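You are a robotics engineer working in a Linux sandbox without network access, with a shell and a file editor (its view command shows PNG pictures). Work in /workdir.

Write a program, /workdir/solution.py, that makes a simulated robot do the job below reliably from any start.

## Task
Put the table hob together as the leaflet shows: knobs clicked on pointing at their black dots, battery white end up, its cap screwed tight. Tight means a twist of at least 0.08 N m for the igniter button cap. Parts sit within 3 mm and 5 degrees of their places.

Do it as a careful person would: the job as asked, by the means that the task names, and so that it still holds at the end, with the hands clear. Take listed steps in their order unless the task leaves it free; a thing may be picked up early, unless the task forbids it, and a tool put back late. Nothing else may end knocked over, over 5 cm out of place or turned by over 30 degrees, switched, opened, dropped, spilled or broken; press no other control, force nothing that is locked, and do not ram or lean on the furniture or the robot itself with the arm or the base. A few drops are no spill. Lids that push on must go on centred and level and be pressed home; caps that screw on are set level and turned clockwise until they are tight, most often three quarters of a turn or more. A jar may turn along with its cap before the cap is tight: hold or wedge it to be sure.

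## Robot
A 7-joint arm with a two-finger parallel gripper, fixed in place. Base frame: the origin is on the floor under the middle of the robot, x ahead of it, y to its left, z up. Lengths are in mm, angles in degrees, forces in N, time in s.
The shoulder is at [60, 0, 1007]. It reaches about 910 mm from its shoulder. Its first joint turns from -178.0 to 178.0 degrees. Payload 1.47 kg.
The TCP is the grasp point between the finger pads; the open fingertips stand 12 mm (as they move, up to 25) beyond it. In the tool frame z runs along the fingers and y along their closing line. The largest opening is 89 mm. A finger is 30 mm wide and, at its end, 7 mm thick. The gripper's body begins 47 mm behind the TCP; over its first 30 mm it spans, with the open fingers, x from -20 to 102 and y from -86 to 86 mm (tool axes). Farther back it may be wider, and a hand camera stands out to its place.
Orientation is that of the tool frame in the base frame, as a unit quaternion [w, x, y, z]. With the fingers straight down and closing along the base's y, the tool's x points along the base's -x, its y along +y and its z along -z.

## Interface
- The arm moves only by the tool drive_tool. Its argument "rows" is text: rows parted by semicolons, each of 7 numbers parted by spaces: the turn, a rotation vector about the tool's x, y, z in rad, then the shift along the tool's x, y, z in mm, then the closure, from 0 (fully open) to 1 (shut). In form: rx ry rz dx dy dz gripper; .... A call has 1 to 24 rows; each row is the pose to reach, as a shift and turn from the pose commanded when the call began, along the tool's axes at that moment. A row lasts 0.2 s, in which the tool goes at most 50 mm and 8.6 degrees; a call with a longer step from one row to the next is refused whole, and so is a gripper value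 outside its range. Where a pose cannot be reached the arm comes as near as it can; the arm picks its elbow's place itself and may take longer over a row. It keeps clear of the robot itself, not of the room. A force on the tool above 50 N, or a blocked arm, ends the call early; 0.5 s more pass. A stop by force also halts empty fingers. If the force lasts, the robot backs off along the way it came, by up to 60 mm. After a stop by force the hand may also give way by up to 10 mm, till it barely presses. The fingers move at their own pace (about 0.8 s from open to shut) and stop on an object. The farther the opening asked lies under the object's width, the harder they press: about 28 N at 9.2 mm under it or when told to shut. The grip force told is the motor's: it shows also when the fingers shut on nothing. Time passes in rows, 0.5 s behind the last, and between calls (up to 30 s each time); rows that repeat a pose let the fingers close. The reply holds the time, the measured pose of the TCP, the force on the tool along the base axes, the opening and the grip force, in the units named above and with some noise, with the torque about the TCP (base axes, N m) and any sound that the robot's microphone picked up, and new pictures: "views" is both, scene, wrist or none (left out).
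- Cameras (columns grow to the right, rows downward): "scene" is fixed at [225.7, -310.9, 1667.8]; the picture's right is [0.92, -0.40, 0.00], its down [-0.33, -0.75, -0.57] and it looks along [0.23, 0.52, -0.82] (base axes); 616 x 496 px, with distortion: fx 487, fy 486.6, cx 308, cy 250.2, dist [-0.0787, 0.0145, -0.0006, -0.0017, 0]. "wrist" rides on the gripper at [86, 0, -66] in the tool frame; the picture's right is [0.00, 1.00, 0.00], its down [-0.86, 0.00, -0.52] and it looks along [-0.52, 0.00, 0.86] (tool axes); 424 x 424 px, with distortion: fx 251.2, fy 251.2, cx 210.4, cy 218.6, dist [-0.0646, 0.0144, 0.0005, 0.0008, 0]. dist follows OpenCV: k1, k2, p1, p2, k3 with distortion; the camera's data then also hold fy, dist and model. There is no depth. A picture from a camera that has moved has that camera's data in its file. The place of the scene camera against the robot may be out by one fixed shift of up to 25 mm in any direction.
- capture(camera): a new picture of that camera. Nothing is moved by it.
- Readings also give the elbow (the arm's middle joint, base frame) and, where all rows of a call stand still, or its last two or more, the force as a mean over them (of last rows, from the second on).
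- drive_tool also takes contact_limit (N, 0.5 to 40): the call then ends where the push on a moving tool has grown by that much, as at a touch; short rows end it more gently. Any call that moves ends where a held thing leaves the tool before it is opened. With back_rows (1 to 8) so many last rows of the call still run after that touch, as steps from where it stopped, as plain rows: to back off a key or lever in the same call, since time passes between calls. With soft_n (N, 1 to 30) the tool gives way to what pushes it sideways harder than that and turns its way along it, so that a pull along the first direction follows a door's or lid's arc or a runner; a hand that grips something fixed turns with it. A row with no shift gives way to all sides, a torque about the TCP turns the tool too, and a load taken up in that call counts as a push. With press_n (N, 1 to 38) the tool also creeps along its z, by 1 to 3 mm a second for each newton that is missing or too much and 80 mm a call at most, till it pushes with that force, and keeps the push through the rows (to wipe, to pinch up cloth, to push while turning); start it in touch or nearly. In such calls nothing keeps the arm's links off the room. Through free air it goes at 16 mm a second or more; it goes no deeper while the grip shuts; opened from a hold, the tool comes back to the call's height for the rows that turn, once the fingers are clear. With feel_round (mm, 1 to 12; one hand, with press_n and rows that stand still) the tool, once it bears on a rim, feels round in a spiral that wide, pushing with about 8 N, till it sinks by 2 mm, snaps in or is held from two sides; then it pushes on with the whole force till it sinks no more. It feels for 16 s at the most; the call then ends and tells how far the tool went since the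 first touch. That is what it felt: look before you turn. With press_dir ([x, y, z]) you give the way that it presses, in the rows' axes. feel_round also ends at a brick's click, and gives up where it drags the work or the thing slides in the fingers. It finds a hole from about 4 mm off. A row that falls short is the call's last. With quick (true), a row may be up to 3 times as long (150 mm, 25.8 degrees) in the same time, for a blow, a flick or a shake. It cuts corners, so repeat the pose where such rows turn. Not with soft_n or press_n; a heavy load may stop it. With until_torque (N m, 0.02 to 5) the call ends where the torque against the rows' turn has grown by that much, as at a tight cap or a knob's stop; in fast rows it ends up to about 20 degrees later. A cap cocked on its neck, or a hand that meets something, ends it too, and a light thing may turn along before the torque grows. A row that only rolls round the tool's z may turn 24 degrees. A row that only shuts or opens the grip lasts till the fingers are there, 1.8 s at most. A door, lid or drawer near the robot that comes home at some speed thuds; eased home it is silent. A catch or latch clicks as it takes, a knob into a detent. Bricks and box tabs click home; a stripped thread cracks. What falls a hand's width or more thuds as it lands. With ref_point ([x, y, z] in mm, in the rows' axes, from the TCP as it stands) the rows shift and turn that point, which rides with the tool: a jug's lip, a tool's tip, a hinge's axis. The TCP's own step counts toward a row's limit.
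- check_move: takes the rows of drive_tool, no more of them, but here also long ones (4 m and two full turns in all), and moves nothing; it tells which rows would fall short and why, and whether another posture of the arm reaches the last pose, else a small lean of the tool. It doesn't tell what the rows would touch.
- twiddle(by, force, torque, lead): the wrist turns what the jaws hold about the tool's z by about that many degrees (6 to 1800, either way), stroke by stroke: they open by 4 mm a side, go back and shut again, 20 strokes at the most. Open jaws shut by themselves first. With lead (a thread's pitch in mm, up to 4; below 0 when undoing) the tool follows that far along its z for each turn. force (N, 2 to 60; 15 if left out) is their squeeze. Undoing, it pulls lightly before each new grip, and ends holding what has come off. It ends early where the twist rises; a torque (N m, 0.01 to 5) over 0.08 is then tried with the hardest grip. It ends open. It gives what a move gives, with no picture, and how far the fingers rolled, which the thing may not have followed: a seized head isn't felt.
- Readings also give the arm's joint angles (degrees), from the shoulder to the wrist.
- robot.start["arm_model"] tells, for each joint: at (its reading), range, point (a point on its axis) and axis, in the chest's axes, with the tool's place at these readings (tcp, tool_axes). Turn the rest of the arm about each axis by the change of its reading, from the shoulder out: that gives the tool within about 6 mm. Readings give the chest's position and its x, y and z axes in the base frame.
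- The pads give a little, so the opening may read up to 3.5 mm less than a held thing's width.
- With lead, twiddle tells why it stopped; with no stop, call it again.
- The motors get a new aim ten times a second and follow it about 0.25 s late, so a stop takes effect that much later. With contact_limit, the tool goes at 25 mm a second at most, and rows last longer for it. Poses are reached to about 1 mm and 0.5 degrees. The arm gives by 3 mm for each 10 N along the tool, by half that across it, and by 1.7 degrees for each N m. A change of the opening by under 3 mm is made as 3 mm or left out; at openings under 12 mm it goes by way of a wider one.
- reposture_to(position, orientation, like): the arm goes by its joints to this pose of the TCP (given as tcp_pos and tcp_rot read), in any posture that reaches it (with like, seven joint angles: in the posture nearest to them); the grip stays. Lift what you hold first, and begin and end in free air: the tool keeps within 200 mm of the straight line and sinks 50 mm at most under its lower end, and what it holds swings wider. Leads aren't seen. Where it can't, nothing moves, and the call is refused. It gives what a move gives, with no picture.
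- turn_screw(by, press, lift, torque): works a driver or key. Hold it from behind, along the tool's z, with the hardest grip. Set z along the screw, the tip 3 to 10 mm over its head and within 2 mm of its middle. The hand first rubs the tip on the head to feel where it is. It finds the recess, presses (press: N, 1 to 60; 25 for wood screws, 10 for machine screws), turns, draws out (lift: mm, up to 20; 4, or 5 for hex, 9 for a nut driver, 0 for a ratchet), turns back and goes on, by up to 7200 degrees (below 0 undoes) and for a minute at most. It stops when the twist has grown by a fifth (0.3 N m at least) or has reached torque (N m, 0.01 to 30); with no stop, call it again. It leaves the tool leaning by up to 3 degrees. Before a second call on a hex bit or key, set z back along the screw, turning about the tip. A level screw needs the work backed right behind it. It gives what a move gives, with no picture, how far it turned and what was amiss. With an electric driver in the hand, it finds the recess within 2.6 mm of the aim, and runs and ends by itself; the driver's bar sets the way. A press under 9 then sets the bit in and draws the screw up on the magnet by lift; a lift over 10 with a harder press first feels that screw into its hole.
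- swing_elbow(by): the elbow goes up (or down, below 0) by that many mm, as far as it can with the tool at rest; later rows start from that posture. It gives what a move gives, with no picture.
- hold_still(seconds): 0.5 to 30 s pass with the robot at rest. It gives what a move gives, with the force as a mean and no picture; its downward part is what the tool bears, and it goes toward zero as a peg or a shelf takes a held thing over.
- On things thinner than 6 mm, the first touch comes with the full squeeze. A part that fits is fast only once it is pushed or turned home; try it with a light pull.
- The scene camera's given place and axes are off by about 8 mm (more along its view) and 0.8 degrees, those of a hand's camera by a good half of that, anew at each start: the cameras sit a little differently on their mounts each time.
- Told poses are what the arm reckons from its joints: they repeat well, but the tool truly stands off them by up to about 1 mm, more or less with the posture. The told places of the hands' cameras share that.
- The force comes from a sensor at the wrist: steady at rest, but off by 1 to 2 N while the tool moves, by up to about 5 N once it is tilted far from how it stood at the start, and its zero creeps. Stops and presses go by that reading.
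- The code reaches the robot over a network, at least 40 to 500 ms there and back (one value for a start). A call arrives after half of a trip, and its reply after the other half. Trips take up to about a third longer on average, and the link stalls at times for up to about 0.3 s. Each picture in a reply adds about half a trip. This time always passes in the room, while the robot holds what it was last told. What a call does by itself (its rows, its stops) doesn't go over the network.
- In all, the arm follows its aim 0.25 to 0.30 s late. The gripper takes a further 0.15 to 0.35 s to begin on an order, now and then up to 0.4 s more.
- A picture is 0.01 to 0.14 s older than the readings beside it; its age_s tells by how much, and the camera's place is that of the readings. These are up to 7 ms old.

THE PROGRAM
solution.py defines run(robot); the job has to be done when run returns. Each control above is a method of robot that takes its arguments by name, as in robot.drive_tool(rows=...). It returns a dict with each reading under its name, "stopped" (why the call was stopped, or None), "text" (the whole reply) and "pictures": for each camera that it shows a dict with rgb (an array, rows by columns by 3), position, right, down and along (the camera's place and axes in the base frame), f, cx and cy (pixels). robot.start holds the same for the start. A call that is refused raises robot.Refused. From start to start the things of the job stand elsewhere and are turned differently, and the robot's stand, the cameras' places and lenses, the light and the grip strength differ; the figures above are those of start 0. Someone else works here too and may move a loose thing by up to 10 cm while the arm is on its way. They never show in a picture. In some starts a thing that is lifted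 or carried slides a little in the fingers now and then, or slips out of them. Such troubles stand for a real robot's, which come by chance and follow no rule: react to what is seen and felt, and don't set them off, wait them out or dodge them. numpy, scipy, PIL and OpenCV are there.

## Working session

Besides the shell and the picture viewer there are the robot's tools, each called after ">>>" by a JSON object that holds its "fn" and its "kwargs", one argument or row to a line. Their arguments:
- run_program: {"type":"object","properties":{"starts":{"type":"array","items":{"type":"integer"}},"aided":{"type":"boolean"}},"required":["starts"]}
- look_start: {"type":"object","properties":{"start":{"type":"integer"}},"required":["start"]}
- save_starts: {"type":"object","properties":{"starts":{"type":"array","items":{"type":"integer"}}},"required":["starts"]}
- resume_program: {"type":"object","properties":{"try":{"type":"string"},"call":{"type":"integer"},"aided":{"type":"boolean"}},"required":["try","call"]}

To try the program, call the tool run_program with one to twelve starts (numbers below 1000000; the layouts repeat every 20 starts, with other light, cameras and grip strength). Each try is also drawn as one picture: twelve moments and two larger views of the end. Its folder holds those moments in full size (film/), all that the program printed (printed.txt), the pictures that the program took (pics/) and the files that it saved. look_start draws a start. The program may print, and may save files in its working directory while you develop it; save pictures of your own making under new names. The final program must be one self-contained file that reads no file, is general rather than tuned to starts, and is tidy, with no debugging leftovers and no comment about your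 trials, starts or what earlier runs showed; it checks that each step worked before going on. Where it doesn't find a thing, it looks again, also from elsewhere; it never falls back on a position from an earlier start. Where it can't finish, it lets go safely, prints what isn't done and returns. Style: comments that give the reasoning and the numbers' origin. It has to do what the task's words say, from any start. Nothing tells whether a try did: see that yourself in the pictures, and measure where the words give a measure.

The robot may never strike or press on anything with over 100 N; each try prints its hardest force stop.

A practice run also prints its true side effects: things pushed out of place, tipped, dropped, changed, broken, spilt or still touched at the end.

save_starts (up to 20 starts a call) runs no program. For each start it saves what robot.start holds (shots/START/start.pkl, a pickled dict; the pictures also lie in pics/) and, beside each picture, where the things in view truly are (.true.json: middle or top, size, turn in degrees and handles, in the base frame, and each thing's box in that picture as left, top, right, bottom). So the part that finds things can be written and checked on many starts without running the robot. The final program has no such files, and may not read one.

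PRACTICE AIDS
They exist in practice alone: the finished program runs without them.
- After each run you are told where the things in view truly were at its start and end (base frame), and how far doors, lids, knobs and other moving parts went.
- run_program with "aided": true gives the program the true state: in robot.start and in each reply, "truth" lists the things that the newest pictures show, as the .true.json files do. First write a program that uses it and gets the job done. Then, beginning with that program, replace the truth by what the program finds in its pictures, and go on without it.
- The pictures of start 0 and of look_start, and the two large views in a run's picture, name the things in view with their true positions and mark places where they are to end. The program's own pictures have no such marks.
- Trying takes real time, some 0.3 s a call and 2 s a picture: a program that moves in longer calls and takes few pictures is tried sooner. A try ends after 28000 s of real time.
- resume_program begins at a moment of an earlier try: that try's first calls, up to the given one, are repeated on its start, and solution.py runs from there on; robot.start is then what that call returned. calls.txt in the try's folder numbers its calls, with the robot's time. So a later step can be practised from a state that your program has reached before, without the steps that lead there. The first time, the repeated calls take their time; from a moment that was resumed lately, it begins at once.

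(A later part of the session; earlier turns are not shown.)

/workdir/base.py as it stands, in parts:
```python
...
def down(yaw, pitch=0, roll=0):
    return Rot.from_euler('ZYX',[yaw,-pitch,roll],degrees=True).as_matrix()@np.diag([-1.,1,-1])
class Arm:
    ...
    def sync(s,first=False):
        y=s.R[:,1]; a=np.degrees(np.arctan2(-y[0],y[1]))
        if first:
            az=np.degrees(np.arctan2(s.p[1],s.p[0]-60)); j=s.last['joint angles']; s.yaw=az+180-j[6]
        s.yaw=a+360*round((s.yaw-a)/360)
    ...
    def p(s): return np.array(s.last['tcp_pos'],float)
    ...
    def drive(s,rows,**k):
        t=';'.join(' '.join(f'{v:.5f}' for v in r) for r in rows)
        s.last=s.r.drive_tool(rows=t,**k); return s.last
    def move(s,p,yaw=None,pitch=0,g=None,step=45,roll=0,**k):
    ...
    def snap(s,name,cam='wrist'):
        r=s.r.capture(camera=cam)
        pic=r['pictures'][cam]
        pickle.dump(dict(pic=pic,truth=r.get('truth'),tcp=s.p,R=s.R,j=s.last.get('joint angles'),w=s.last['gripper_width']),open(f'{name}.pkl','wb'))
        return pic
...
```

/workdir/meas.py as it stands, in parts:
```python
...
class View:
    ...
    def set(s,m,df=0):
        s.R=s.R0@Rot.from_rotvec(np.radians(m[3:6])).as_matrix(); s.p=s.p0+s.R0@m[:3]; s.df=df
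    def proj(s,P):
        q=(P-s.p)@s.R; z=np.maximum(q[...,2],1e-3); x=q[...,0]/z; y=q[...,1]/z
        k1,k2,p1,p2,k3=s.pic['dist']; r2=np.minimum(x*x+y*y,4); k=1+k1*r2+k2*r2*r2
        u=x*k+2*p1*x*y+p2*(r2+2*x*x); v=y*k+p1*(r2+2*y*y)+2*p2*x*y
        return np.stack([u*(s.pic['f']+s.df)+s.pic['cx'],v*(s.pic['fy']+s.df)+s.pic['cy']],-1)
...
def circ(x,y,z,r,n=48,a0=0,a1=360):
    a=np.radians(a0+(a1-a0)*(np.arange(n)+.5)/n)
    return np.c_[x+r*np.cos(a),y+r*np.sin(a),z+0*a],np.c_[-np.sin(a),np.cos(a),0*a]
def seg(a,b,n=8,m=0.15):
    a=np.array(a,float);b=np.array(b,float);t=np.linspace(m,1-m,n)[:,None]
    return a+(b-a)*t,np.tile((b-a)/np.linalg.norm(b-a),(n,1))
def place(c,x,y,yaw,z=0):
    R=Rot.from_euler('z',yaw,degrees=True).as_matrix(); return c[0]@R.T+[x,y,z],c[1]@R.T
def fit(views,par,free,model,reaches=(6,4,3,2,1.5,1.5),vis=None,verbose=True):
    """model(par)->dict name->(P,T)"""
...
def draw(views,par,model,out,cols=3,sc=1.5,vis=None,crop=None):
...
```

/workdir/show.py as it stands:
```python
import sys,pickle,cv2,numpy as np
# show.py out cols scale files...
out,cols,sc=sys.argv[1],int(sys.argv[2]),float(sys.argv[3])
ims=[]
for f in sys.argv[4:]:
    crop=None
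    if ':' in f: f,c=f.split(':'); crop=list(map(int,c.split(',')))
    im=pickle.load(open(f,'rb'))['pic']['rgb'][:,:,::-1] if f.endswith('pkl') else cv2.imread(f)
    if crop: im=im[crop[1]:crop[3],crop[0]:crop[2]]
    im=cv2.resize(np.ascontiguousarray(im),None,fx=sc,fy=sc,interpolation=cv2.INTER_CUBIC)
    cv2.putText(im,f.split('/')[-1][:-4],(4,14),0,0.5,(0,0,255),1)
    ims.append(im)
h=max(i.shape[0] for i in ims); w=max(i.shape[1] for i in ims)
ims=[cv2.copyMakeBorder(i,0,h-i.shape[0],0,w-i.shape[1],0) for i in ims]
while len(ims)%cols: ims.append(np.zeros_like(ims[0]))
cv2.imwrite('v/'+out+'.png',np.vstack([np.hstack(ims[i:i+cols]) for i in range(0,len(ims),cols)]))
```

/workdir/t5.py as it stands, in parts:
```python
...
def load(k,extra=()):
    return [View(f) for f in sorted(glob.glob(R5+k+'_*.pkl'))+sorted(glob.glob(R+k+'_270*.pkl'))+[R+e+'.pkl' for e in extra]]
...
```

View /workdir/v/a.png

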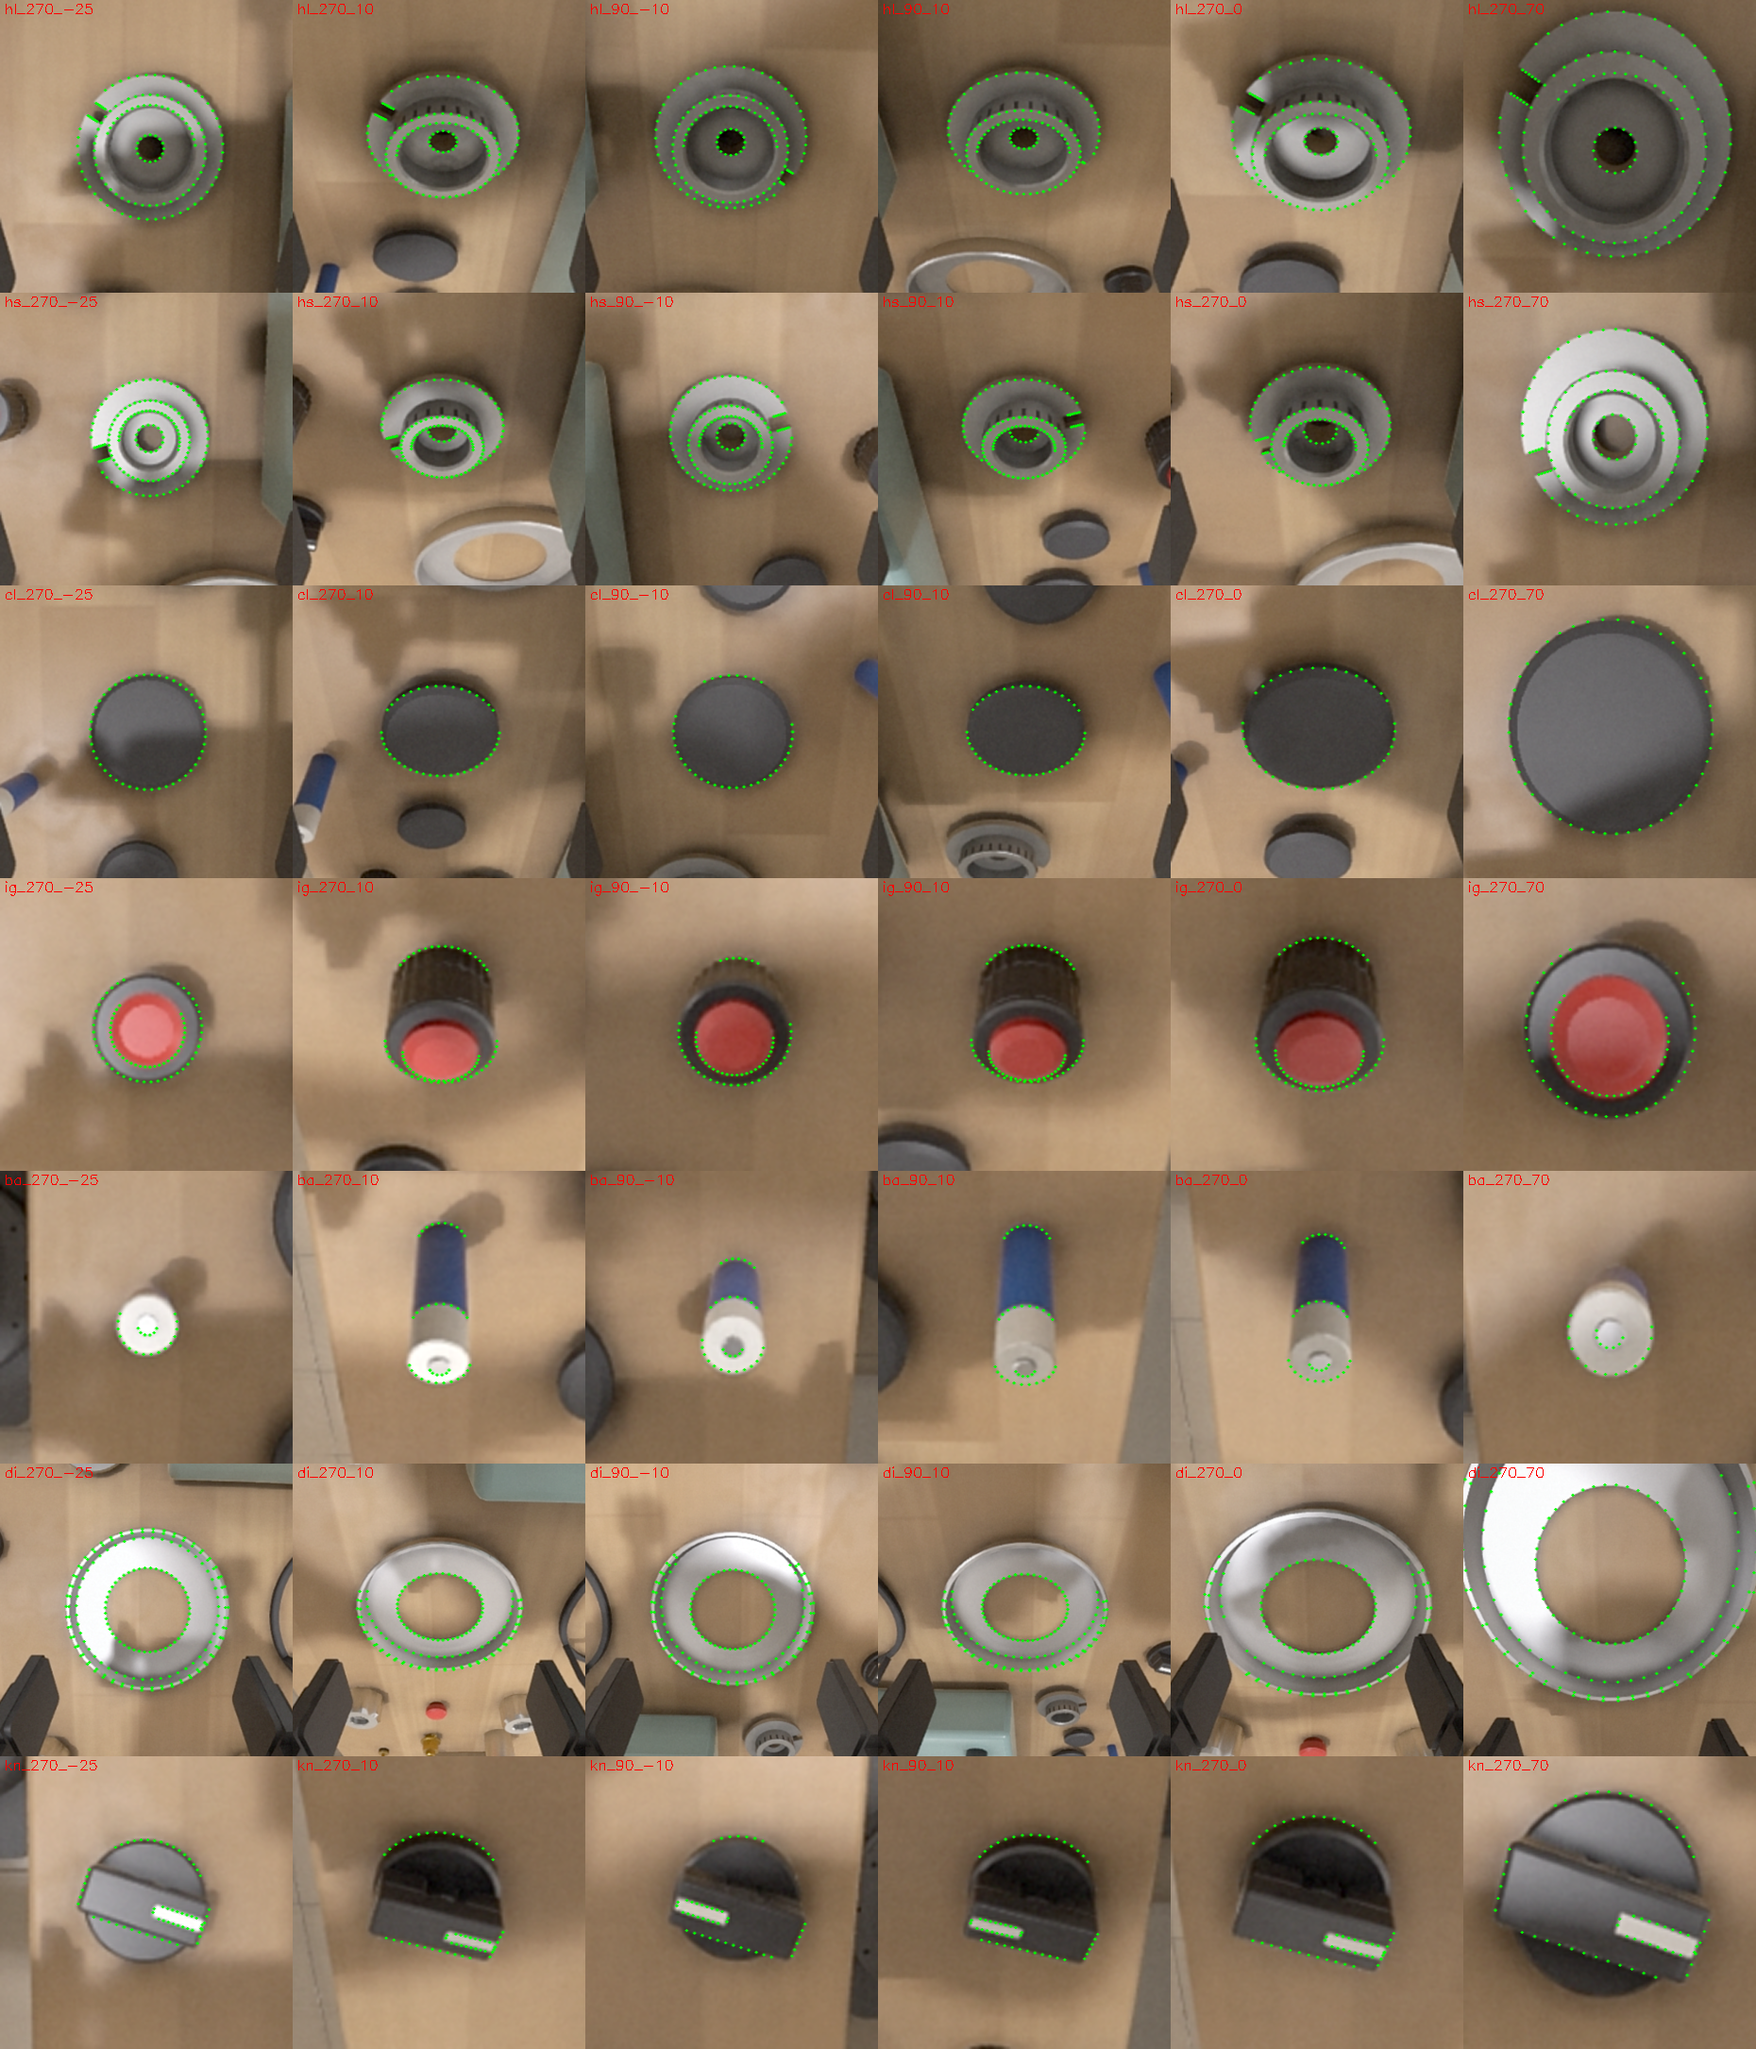

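```bash
cd /workdir; cat > t6.py <<'E'
from meas import *
R='runs/004_start4/'; R5='runs/005_start4/'
P0=pickle.load(open('par_hob3.pkl','rb')); M={k:P0[k] for k in 'tx ty tz rx ry rz'.split()}
views=[View(f) for f in sorted(glob.glob(R5+'ps_*.pkl'))+sorted(glob.glob(R+'ps_270*.pkl'))]
V={v.name:v for v in views}
for v in views: v.set(np.array(list(M.values())))
def facing(P,T,v):
    n=np.c_[T[:,1],-T[:,0],0*T[:,0]]; d=P-v.p; d/=np.linalg.norm(d,axis=1)[:,None]; return (n*d).sum(1)
par=dict(M,X=600,Y=-275,yaw=170,ro=71,ri=65,zt=6,zb=0,hw=3,za=54,r0=27,r1=70)
cat=lambda *s:(np.vstack([k[0] for k in s]),np.vstack([k[1] for k in s]))
def model(p):
    arcs=lambda r,z:cat(*[circ(0,0,z,r,12,55+90*k,125+90*k) for k in range(4)])
    C=dict(of=arcs(p['ro'],p['zt']),on=arcs(p['ro'],p['zb']),inn=arcs(p['ri'],p['zt']),inf=arcs(p['ri'],p['zb']))
    w,z,a,b=p['hw'],p['za'],p['r0'],p['r1']
    top=cat(seg((a,-w,z),(b,-w,z),8),seg((b,-w,z),(b,w,z),2,.3),seg((b,w,z),(a,w,z),8),seg((a,w,z),(a,-w,z),2,.3))
    C['arm']=cat(*[place(top,0,0,45+90*k) for k in range(4)])
    return {k:place(c,p['X'],p['Y'],p['yaw'],740) for k,c in C.items()}
def vis(k,P,T,v,p):
    f=facing(P,T,v); return f>0 if k in('of','inf','arm') else f<0
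par=fit(views,par,'X Y yaw ro ri zt zb hw za r0 r1'.split(),model,vis=vis,reaches=(5,4,3,2,1.5))
draw(views,par,model,'a',cols=3,sc=2,vis=vis,crop=310)
E
python3 t6.py
```

```text
{'X': 599.41, 'Y': -275.68, 'yaw': 169.83, 'ro': 71.01, 'ri': 65.16, 'zt': 6.24, 'zb': 2.1, 'hw': 3.18, 'za': 53.8, 'r0': 27.9, 'r1': 70.16}
{'of': (0.16, 219), 'on': (0.15, 39), 'inn': (0.26, 42), 'inf': (0.16, 216), 'arm': (0.16, 218)}
ps_270_-25:0.14 ps_270_10:0.18 ps_90_-10:0.17 ps_90_10:0.17 ps_270_0:0.18 ps_270_70:0.15
```

View /workdir/v/a.png

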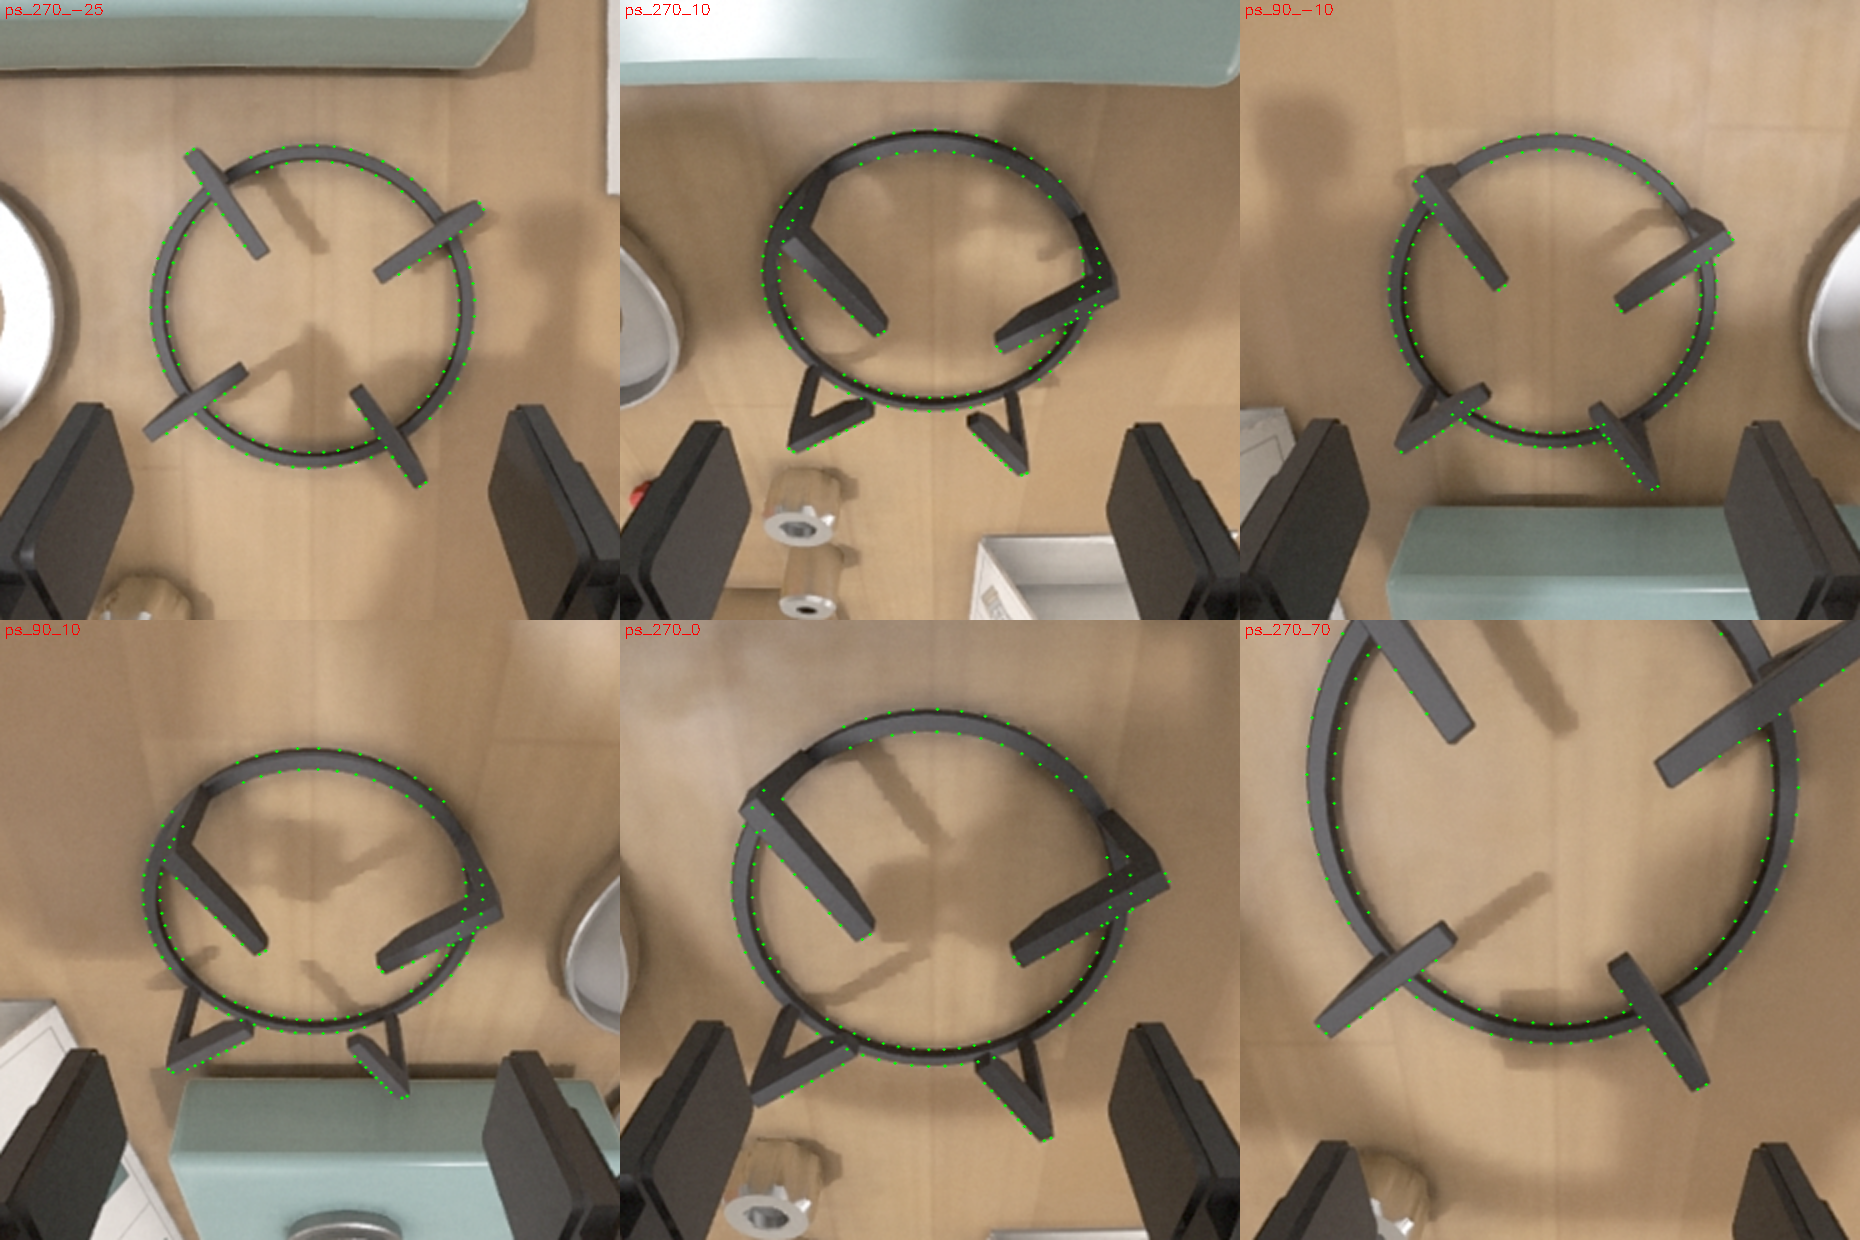

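```bash
cd /workdir; cat base.py > solution.py; cat >> solution.py <<'E'
def run(robot):
    a=Arm(robot)
    a.move([500,0,900],180); a.move([620,0,850],180)
    for g in (0,.15,.3,.45,.6,.75,.85,.95,1):
        a.move([560,0,850],180)
        a.g=g; a.drive([[0]*6+[g]]*3)
        a.snap(f'g_{g}'); w=a.last['gripper_width']
        a.move([640,0,832],180)
        a.move([640,0,800],180,step=2,contact_limit=3)
        if g in (0,1): print(a.last['text']); print({k:v for k,v in a.last.items() if k not in('text','truth')})
        a.last=robot.hold_still(seconds=0.5)
        print(g,w,a.p,a.last['ft_force'],a.last['finger_force'],a.last['time_s'])
        a.move([640,0,850],180)
    a.move([500,-200,870],180); a.move([515,-215,800],180);a.move([515,-215,775],180); a.move([515,-215,740],180,step=2,contact_limit=3)
    a.last=robot.hold_still(seconds=0.5); print(a.last['text'])
    a.move([515,-215,900],180)
    for p,y,pi in (([780,-250,800],160,0),([780,-250,800],160,-25),([780,-250,800],60,0)):
        R0=a.R
        r=robot.check_move(rows=' '.join(map(str,[*Rot.from_matrix(R0.T@down(y,pi)).as_rotvec(),*(R0.T@(p-a.p)),0])))
        print({k:v for k,v in r.items() if k not in('truth',)})
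E
```

```text
(no output)
```

>>> {"fn": "run_program", "kwargs": {
  "starts": [4]
}}

```text
start 4: the program ran to its end; ended at 90 s after 75 calls; force stops 0; side effects: none; picture: runs/006_start4/film.png
truly, at the start (base frame, mm): drip dish middle [402.0, 304.0, 747.0], turned 178.0 degrees; large burner head middle [374.0, 143.0, 753.0], turned -124.0 degrees; large burner cap middle [355.0, 35.0, 747.0], turned 119.0 degrees; pan support middle [587.0, 287.0, 767.0], turned -100.0 degrees; drip dish middle [426.0, -275.0, 747.0], turned -176.0 degrees; small burner head middle [384.0, -139.0, 753.0], turned -72.0 degrees; small burner cap middle [349.0, -44.0, 747.0], turned 170.0 degrees; pan support middle [600.0, -275.0, 767.0], turned 170.0 degrees; battery middle [289.0, 6.0, 765.0], turned 90.0 degrees; hob knob middle [294.0, 297.0, 752.0], turned 5.0 degrees; hob knob middle [288.0, -221.0, 752.0], turned -108.0 degrees; igniter button cap middle [305.0, -127.0, 756.0], turned -57.0 degrees; table hob middle [555.0, 0.0, 784.0], turned -90.0 degrees; leaflet middle [817.0, -10.0, 873.0], turned -88.0 degrees; tap knob middle [520.0, -425.0, 755.0], turned 180.0 degrees; red index cap middle [420.0, -430.0, 748.0], turned 180.0 degrees
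truly, at the end (base frame, mm): drip dish middle [402.0, 304.0, 747.0], turned 178.0 degrees; large burner head middle [374.0, 143.0, 753.0], turned -124.0 degrees; large burner cap middle [355.0, 35.0, 747.0], turned 119.0 degrees; pan support middle [587.0, 287.0, 767.0], turned -100.0 degrees; drip dish middle [426.0, -275.0, 747.0], turned -176.0 degrees; small burner head middle [384.0, -139.0, 753.0], turned -72.0 degrees; small burner cap middle [349.0, -44.0, 747.0], turned 170.0 degrees; pan support middle [600.0, -275.0, 767.0], turned 170.0 degrees; battery middle [289.0, 6.0, 765.0], turned 90.0 degrees; hob knob middle [294.0, 297.0, 752.0], turned 5.0 degrees; hob knob middle [288.0, -221.0, 752.0], turned -108.0 degrees; igniter button cap middle [305.0, -127.0, 756.0], turned -57.0 degrees; table hob middle [555.0, 0.0, 784.0], turned -90.0 degrees; tap knob middle [520.0, -425.0, 755.0], turned 180.0 degrees; red index cap middle [420.0, -430.0, 748.0], turned 180.0 degrees; tap knob middle [335.0, -410.0, 755.0], turned 180.0 degrees
sked; the commanded pose now lies on the row's line, as far along as the tool got", 'time_s': 79.4, 'tcp_pos': [640.4, -0.3, 826.4], 'tcp_rot': [0.003, 1.0, -0.001, 0.0], 'ft_force': [0.1, -0.2, 0.7], 'wrist_torque': [0.03, 0.03, 0.01], 'gripper_width': 0.0, 'finger_force': 23.0, 'joint angles': [-135.2, -46.3, 123.2, 97.4, 43.3, 61.1, -26.1], 'elbow': [255.0, 131.9, 1189.2], "joints allow a turn about the tool's z of": [210.0, -170.0], 'chest position': [-0.2, 0.0, 1007.2], 'chest axes': [[1.0, 0.0, 0.0], [0.0, 1.0, 0.0], [0.0, 0.0, 1.0]], 'stopped in row 5': "the force on the tool changed by as much as was asked; the commanded pose now lies on the row's line, as far along as the tool got", 'pictures': {}}
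1 0.0 [ 6.404e+02 -2.000e-01  8.264e+02] [0.3, -0.3, 0.3] 22.4 80.6
STOP stopped in row 6: the force on the tool changed by as much as was asked; the commanded pose now lies on the row's line, as far along as the tool got
time_s: 88.3
tcp_pos: [514.7, -215.4, 768.5]
tcp_rot: [0.002, 1.0, 0.0, 0.003]
ft_force: [-0.2, -0.2, 0.4]
mean force: [-0.11, -0.21, 0.49]
wrist_torque: [0.04, -0.02, 0.0]
gripper_width: 0.0
finger_force: 22.6
joint angles: [-152.0, -41.3, 123.5, 118.1, 48.6, 47.2, -58.0]
elbow: [271.1, 62.2, 1208.0]
chest position: [-0.2, 0.0, 1007.2]
chest axes: [[1.0, 0.0, 0.0], [0.0, 1.0, 0.0], [0.0, 0.0, 1.0]]
{'stopped': None, 'text': 'would fall short: row 1 (row 1: joint 1 at its end (1 is at the shoulder); short by 65.0 mm and 4.0 degrees; no clear posture reaches the last pose from here; it does with the tool turned by [-10.0, -28.0, 0.0] degrees about the base axes)', 'would fall short': 'row 1 (row 1: joint 1 at its end (1 is at the shoulder); short by 65.0 mm and 4.0 degrees; no clear posture reaches the last pose from here; it does with the tool turned by [-10.0, -28.0, 0.0] degrees about the base axes)', 'pictures': {}}
{'stopped': None, 'text': 'every row is in reach', 'every row is in reach': '', 'pictures': {}}
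{'stopped': None, 'text': 'would fall short: row 1 (row 1: joint 1 at its end (1 is at the shoulder); short by 65.0 mm and 27.0 degrees; no clear posture reaches the last pose from here; it does with the tool turned by [-15.0, -26.0, 0.0] degrees about the base axes)', 'would fall short': 'row 1 (row 1: joint 1 at its end (1 is at the shoulder); short by 65.0 mm and 27.0 degrees; no clear posture reaches the last pose from here; it does with the tool turned by [-15.0, -26.0, 0.0] degrees about the base axes)', 'pictures': {}}
```

```bash
cd /workdir; R=runs/006_start4; cut -c1-330 $R/printed.txt | grep -v "^{" | head -70; python3 show.py a 3 1.4 $R/g_0.pkl $R/g_0.3.pkl $R/g_0.6.pkl $R/g_0.85.pkl $R/g_0.95.pkl $R/g_1.pkl
```

```text
STOP stopped in row 11: the force on the tool changed by as much as was asked; the commanded pose now lies on the row's line, as far along as the tool got
time_s: 14.2
tcp_pos: [640.2, -0.1, 814.4]
tcp_rot: [-0.001, 1.0, -0.001, 0.0]
ft_force: [0.0, 0.3, 0.8]
wrist_torque: [-0.03, 0.06, -0.01]
gripper_width: 88.7
finger_force: 0.4
joint angles: [-137.9, -44.9, 127.6, 98.1, 41.3, 58.3, -25.2]
elbow: [258.0, 123.1, 1191.8]
joints allow a turn about the tool's z of: [210.0, -170.0]
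chest position: [-0.2, 0.0, 1007.2]
chest axes: [[1.0, 0.0, 0.0], [0.0, 1.0, 0.0], [0.0, 0.0, 1.0]]
stopped in row 11: the force on the tool changed by as much as was asked; the commanded pose now lies on the row's line, as far along as the tool got
0 88.7 [ 6.400e+02 -1.000e-01  8.144e+02] [0.3, 0.0, 0.4] 0.1 15.3
STOP stopped in row 10: the force on the tool changed by as much as was asked; the commanded pose now lies on the row's line, as far along as the tool got
0.15 76.0 [6.406e+02 2.000e-01 8.191e+02] [-0.4, 0.0, 0.7] 0.1 24.6
STOP stopped in row 7: the force on the tool changed by as much as was asked; the commanded pose now lies on the row's line, as far along as the tool got
0.3 62.1 [ 6.403e+02 -6.000e-01  8.230e+02] [-0.3, -0.6, 1.0] 0.1 33.1
STOP stopped in row 6: the force on the tool changed by as much as was asked; the commanded pose now lies on the row's line, as far along as the tool got
0.45 48.7 [ 6.408e+02 -3.000e-01  8.255e+02] [-0.4, 0.1, 0.6] 0.3 41.3
STOP stopped in row 5: the force on the tool changed by as much as was asked; the commanded pose now lies on the row's line, as far along as the tool got
0.6 36.0 [ 6.402e+02 -6.000e-01  8.268e+02] [-0.5, 0.1, 0.2] 0.0 49.4
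STOP stopped in row 5: the force on the tool changed by as much as was asked; the commanded pose now lies on the row's line, as far along as the tool got
0.75 22.0 [640.7  -0.  827.4] [-0.3, 0.2, 0.4] 0.0 57.5
STOP stopped in row 5: the force on the tool changed by as much as was asked; the commanded pose now lies on the row's line, as far along as the tool got
0.85 12.8 [ 6.400e+02 -7.000e-01  8.274e+02] [-0.2, 0.1, 0.4] 0.0 65.2
STOP stopped in row 5: the force on the tool changed by as much as was asked; the commanded pose now lies on the row's line, as far along as the tool got
0.95 4.1 [ 6.404e+02 -4.000e-01  8.268e+02] [-0.1, -0.2, 0.6] 0.1 73.1
STOP stopped in row 5: the force on the tool changed by as much as was asked; the commanded pose now lies on the row's line, as far along as the tool got
time_s: 79.4
tcp_pos: [640.4, -0.3, 826.4]
tcp_rot: [0.003, 1.0, -0.001, 0.0]
ft_force: [0.1, -0.2, 0.7]
wrist_torque: [0.03, 0.03, 0.01]
gripper_width: 0.0
finger_force: 23.0
joint angles: [-135.2, -46.3, 123.2, 97.4, 43.3, 61.1, -26.1]
elbow: [255.0, 131.9, 1189.2]
joints allow a turn about the tool's z of: [210.0, -170.0]
chest position: [-0.2, 0.0, 1007.2]
chest axes: [[1.0, 0.0, 0.0], [0.0, 1.0, 0.0], [0.0, 0.0, 1.0]]
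stopped in row 5: the force on the tool changed by as much as was asked; the commanded pose now lies on the row's line, as far along as the tool got
1 0.0 [ 6.404e+02 -2.000e-01  8.264e+02] [0.3, -0.3, 0.3] 22.4 80.6
STOP stopped in row 6: the force on the tool changed by as much as was asked; the commanded pose now lies on the row's line, as far along as the tool got
time_s: 88.3
tcp_pos: [514.7, -215.4, 768.5]
tcp_rot: [0.002, 1.0, 0.0, 0.003]
ft_force: [-0.2, -0.2, 0.4]
mean force: [-0.11, -0.21, 0.49]
wrist_torque: [0.04, -0.02, 0.0]
gripper_width: 0.0
finger_force: 22.6
joint angles: [-152.0, -41.3, 123.5, 118.1, 48.6, 47.2, -58.0]
elbow: [271.1, 62.2, 1208.0]
chest position: [-0.2, 0.0, 1007.2]
chest axes: [[1.0, 0.0, 0.0], [0.0, 1.0, 0.0], [0.0, 0.0, 1.0]]
```

View /workdir/v/a.png

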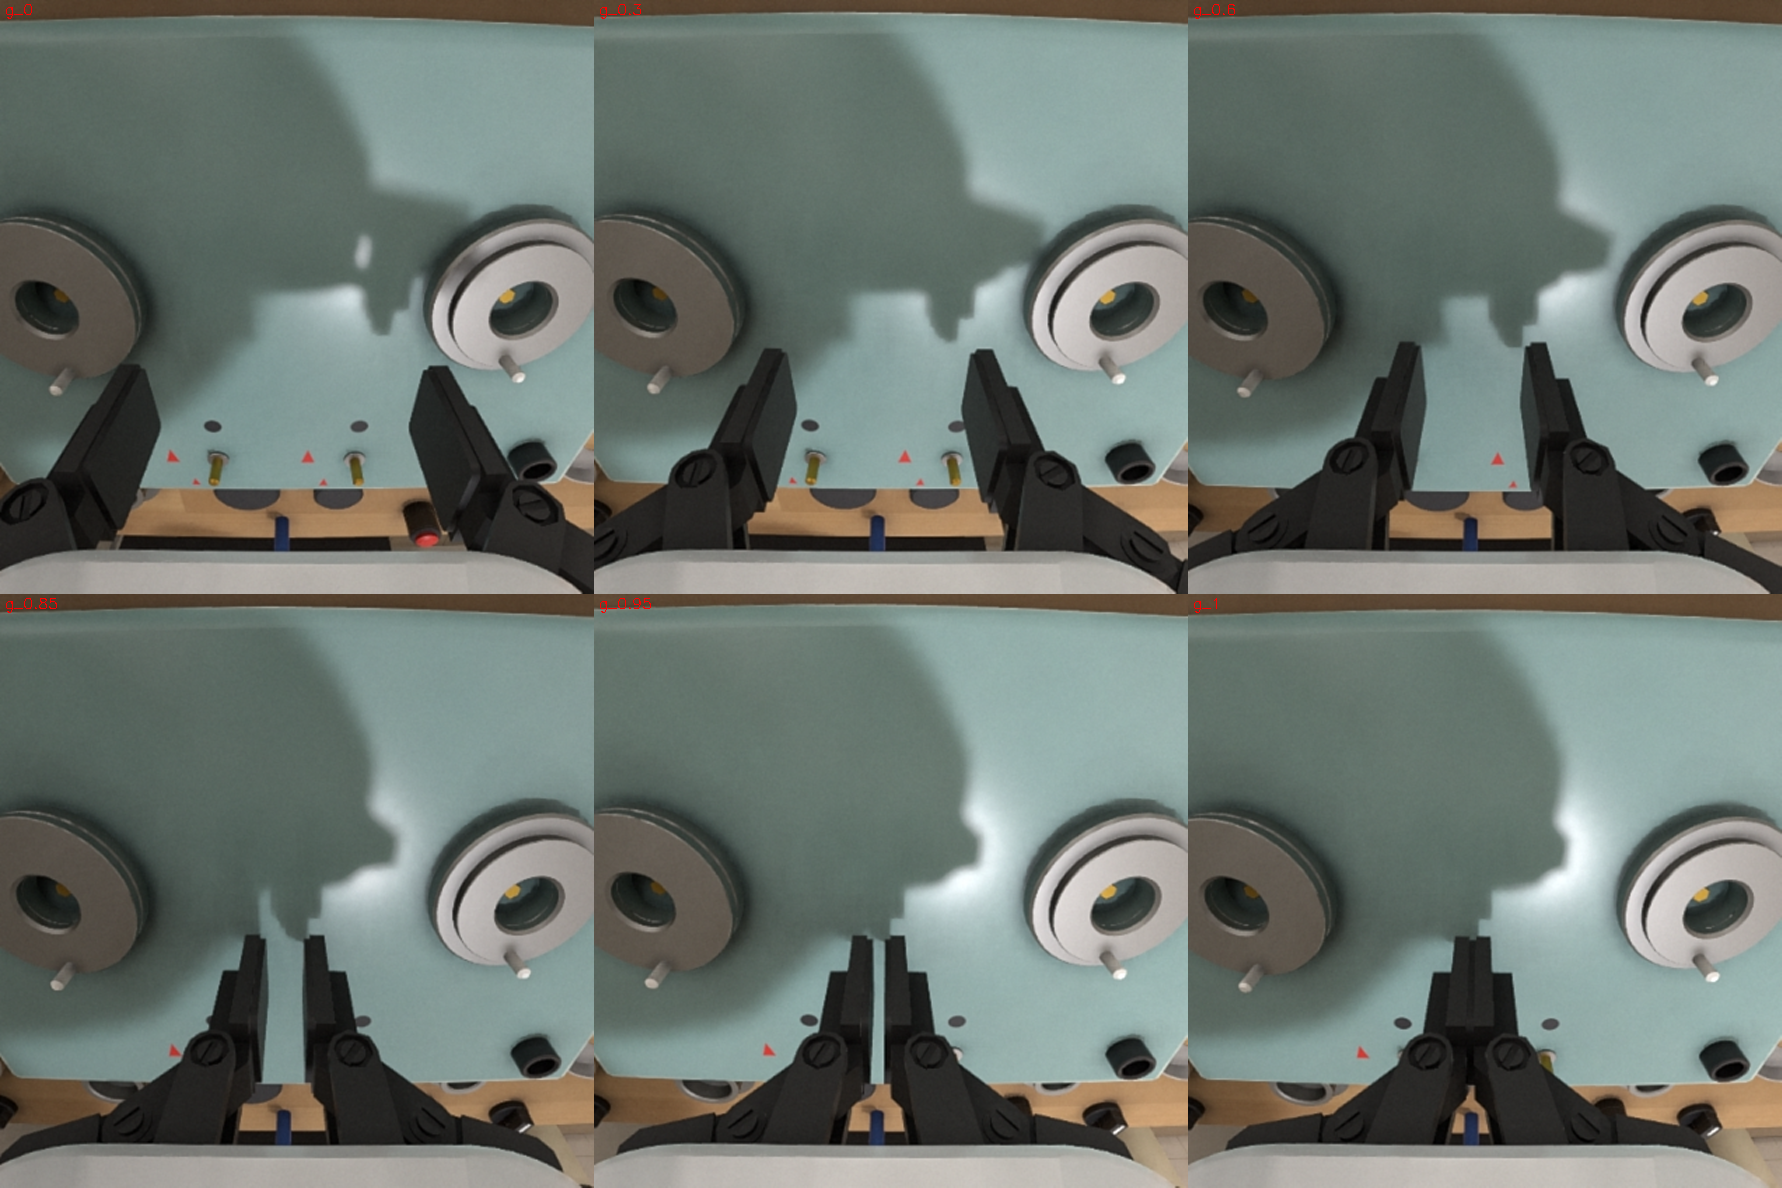

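```bash
cd /workdir; cat > t7.py <<'E'
from meas import *
P0=pickle.load(open('par_hob3.pkl','rb')); M=np.array([P0[k] for k in 'tx ty tz rx ry rz'.split()])
ims=[]
for g in ('0','0.6','1'):
    v=View(f'runs/006_start4/g_{g}.pkl'); v.set(M)
    print(v.Rt.T@(v.p0-v.tcp), v.Rt.T@v.R0)
    s=4; Y,Z=np.meshgrid(np.arange(-100,100,1/s),np.arange(-60,35,1/s))
    P=v.tcp+np.stack([15+0*Y,Y,Z],-1)@v.Rt.T; uv=v.proj(P).astype(np.float32)
    im=cv2.remap(v.rgb[:,:,::-1],uv[...,0],uv[...,1],cv2.INTER_CUBIC); im=(255*(im/255.)**0.5).astype(np.uint8)
    for y in range(-100,100,10): cv2.line(im,((y+100)*s,0),((y+100)*s,999),(0,0,255) if y%50==0 else (0,200,200),1)
    for z in range(-60,35,10): cv2.line(im,(0,(z+60)*s),(999,(z+60)*s),(0,0,255) if z==0 else (0,200,200),1)
    ims.append(im)
# room ortho
o=[]
acc=0;n=0
s=1; X,Y=np.meshgrid(np.arange(150,950,1.),np.arange(500,-500,-1.))
for f in ['runs/003_start4/hob_top.pkl','runs/005_start4/hob_90_0.pkl']:
    v=View(f); v.set(M); uv=v.proj(np.stack([X,Y,740+0*X],-1)).astype(np.float32)
    im=cv2.remap(v.rgb[:,:,::-1],uv[...,0],uv[...,1],cv2.INTER_CUBIC)
    for y in range(0,1000,100): cv2.line(im,(0,y),(999,y),(0,200,200),1)
    for x in range(50,800,100): cv2.line(im,(x,0),(x,999),(0,200,200),1)
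    o.append(im)
a=np.vstack(ims); b=np.hstack(o); b=cv2.resize(b,None,fx=.7,fy=.7); b=cv2.copyMakeBorder(b,0,a.shape[0]-b.shape[0],0,0,0)
cv2.imwrite('v/a.png',np.hstack([a,b]))
E
python3 t7.py
```

```text
[ 8.63331216e+01 -6.07776353e-03 -6.65276790e+01] [[ 9.96028024e-05 -8.56470507e-01 -5.16315164e-01]
 [ 1.00000100e+00  1.17580415e-03 -1.79701822e-03]
 [ 2.19820161e-03 -5.16316819e-01  8.56466691e-01]]
[ 86.43362693   0.23362693 -66.72693275] [[ 1.97999604e-04 -8.56368688e-01 -5.16513767e-01]
 [ 9.99998000e-01  1.23131234e-03 -1.61376717e-03]
 [ 2.00039600e-03 -5.16512337e-01  8.56367172e-01]]
[ 8.63332277e+01 -6.64554677e-02 -6.65277339e+01] [[-3.05199374e-04 -8.56168282e-01 -5.16713378e-01]
 [ 1.00001040e+00  1.36563917e-04 -6.73244334e-04]
 [ 5.99374003e-04 -5.16718041e-01  8.56177833e-01]]
```

View /workdir/v/a.png

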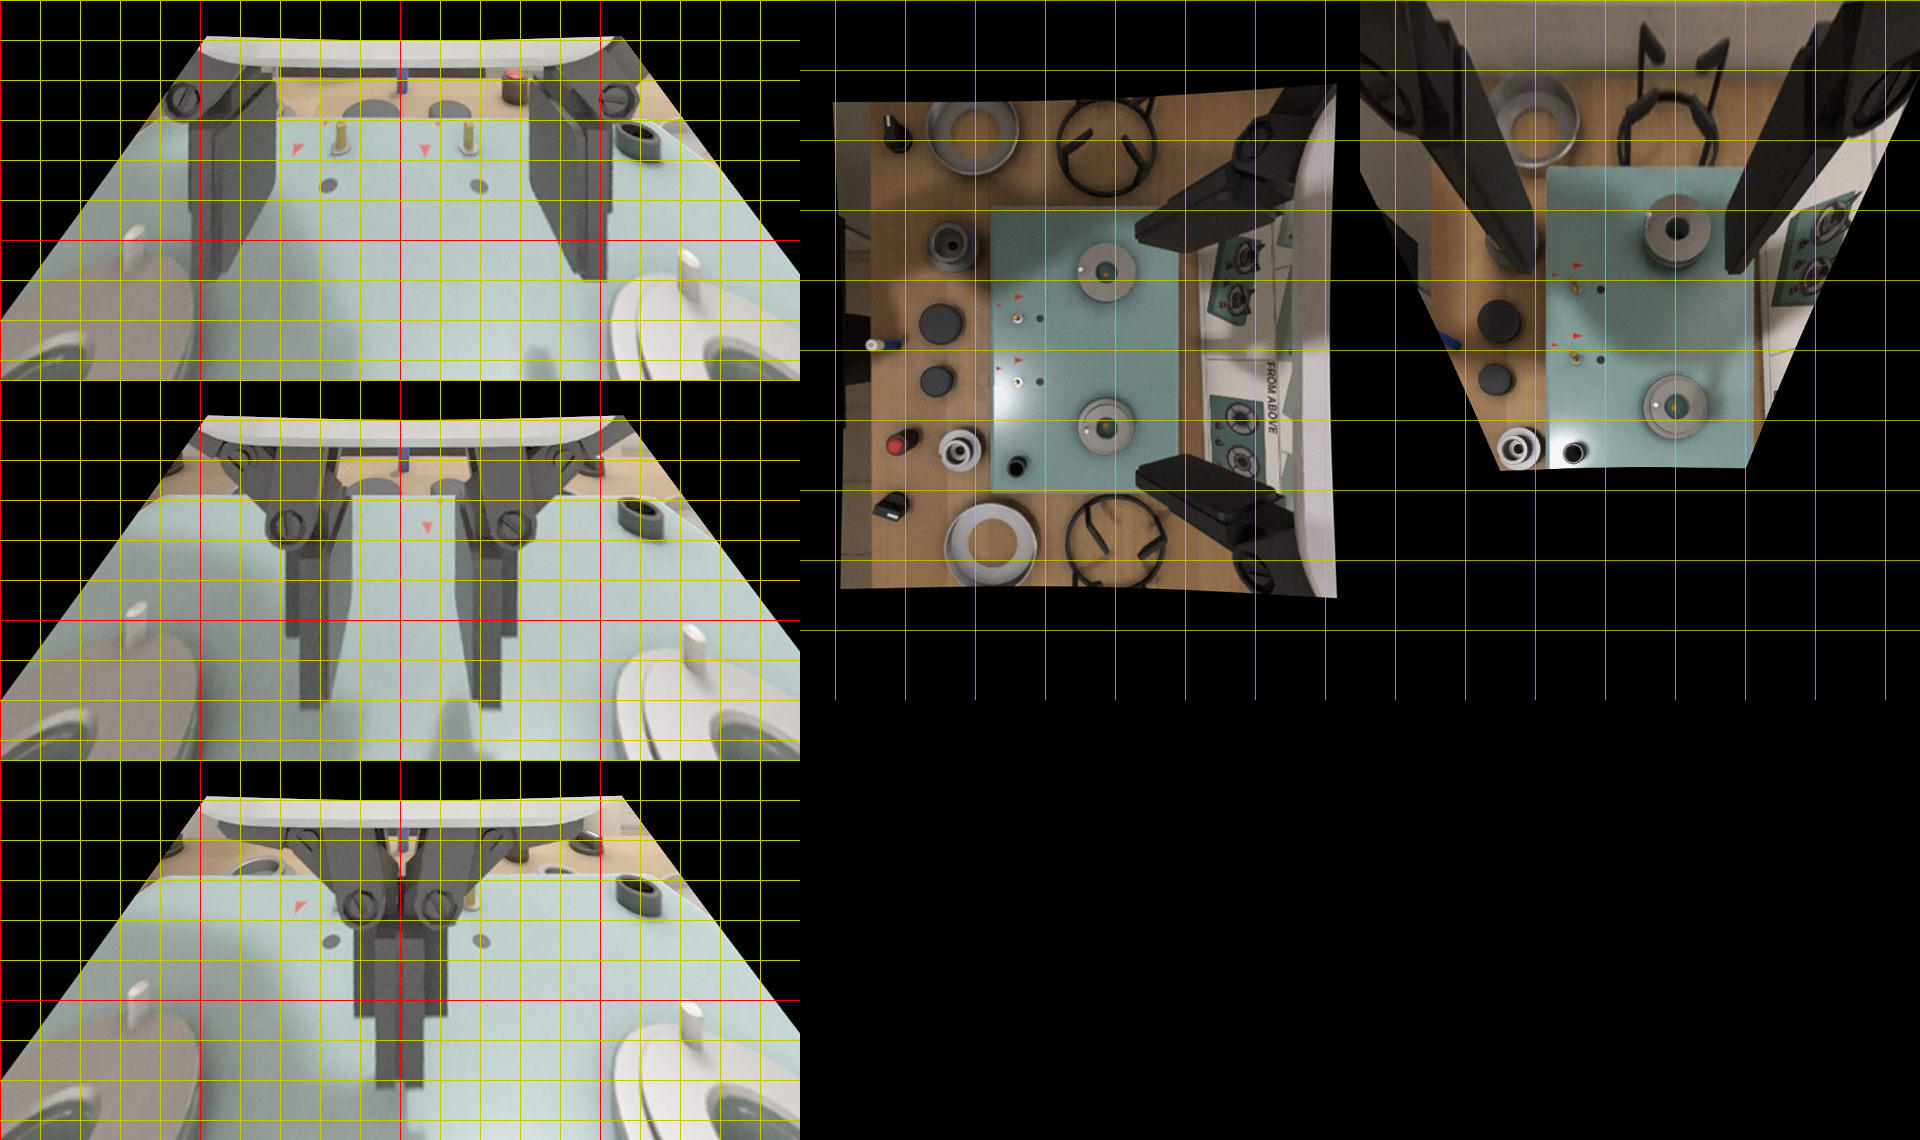

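```bash
cd /workdir; cat base.py > solution.py; cat >> solution.py <<'E'
def run(robot):
    a=Arm(robot)
    print(robot.start['arm_model'])
    for y in (0,90,180,270):
        a.move([400,-50,880],y,g=0.75 if y in(90,180) else 0); a.drive([[0]*6+[a.g]]*3); a.snap(f's_{y}','scene'); print(a.last['joint angles'],a.last['elbow'])
    r=robot.reposture_to(position=[400,-50,900],orientation=[0,1,0,0],like=[0,0,0,110,0,70,0]); a.last=r; print(r['text'])
    a.snap('s_rep','scene')
    a.yaw=180; a.sync()
    for p in ([650,0,880],[700,-200,880],[300,-200,880],[300,300,880],[650,300,880],[300,0,880],[650,0,880]):
        a.move(p,180); print(p,a.last['joint angles'],a.last['elbow'],a.last['time_s'])
E
```

```text
(no output)
```

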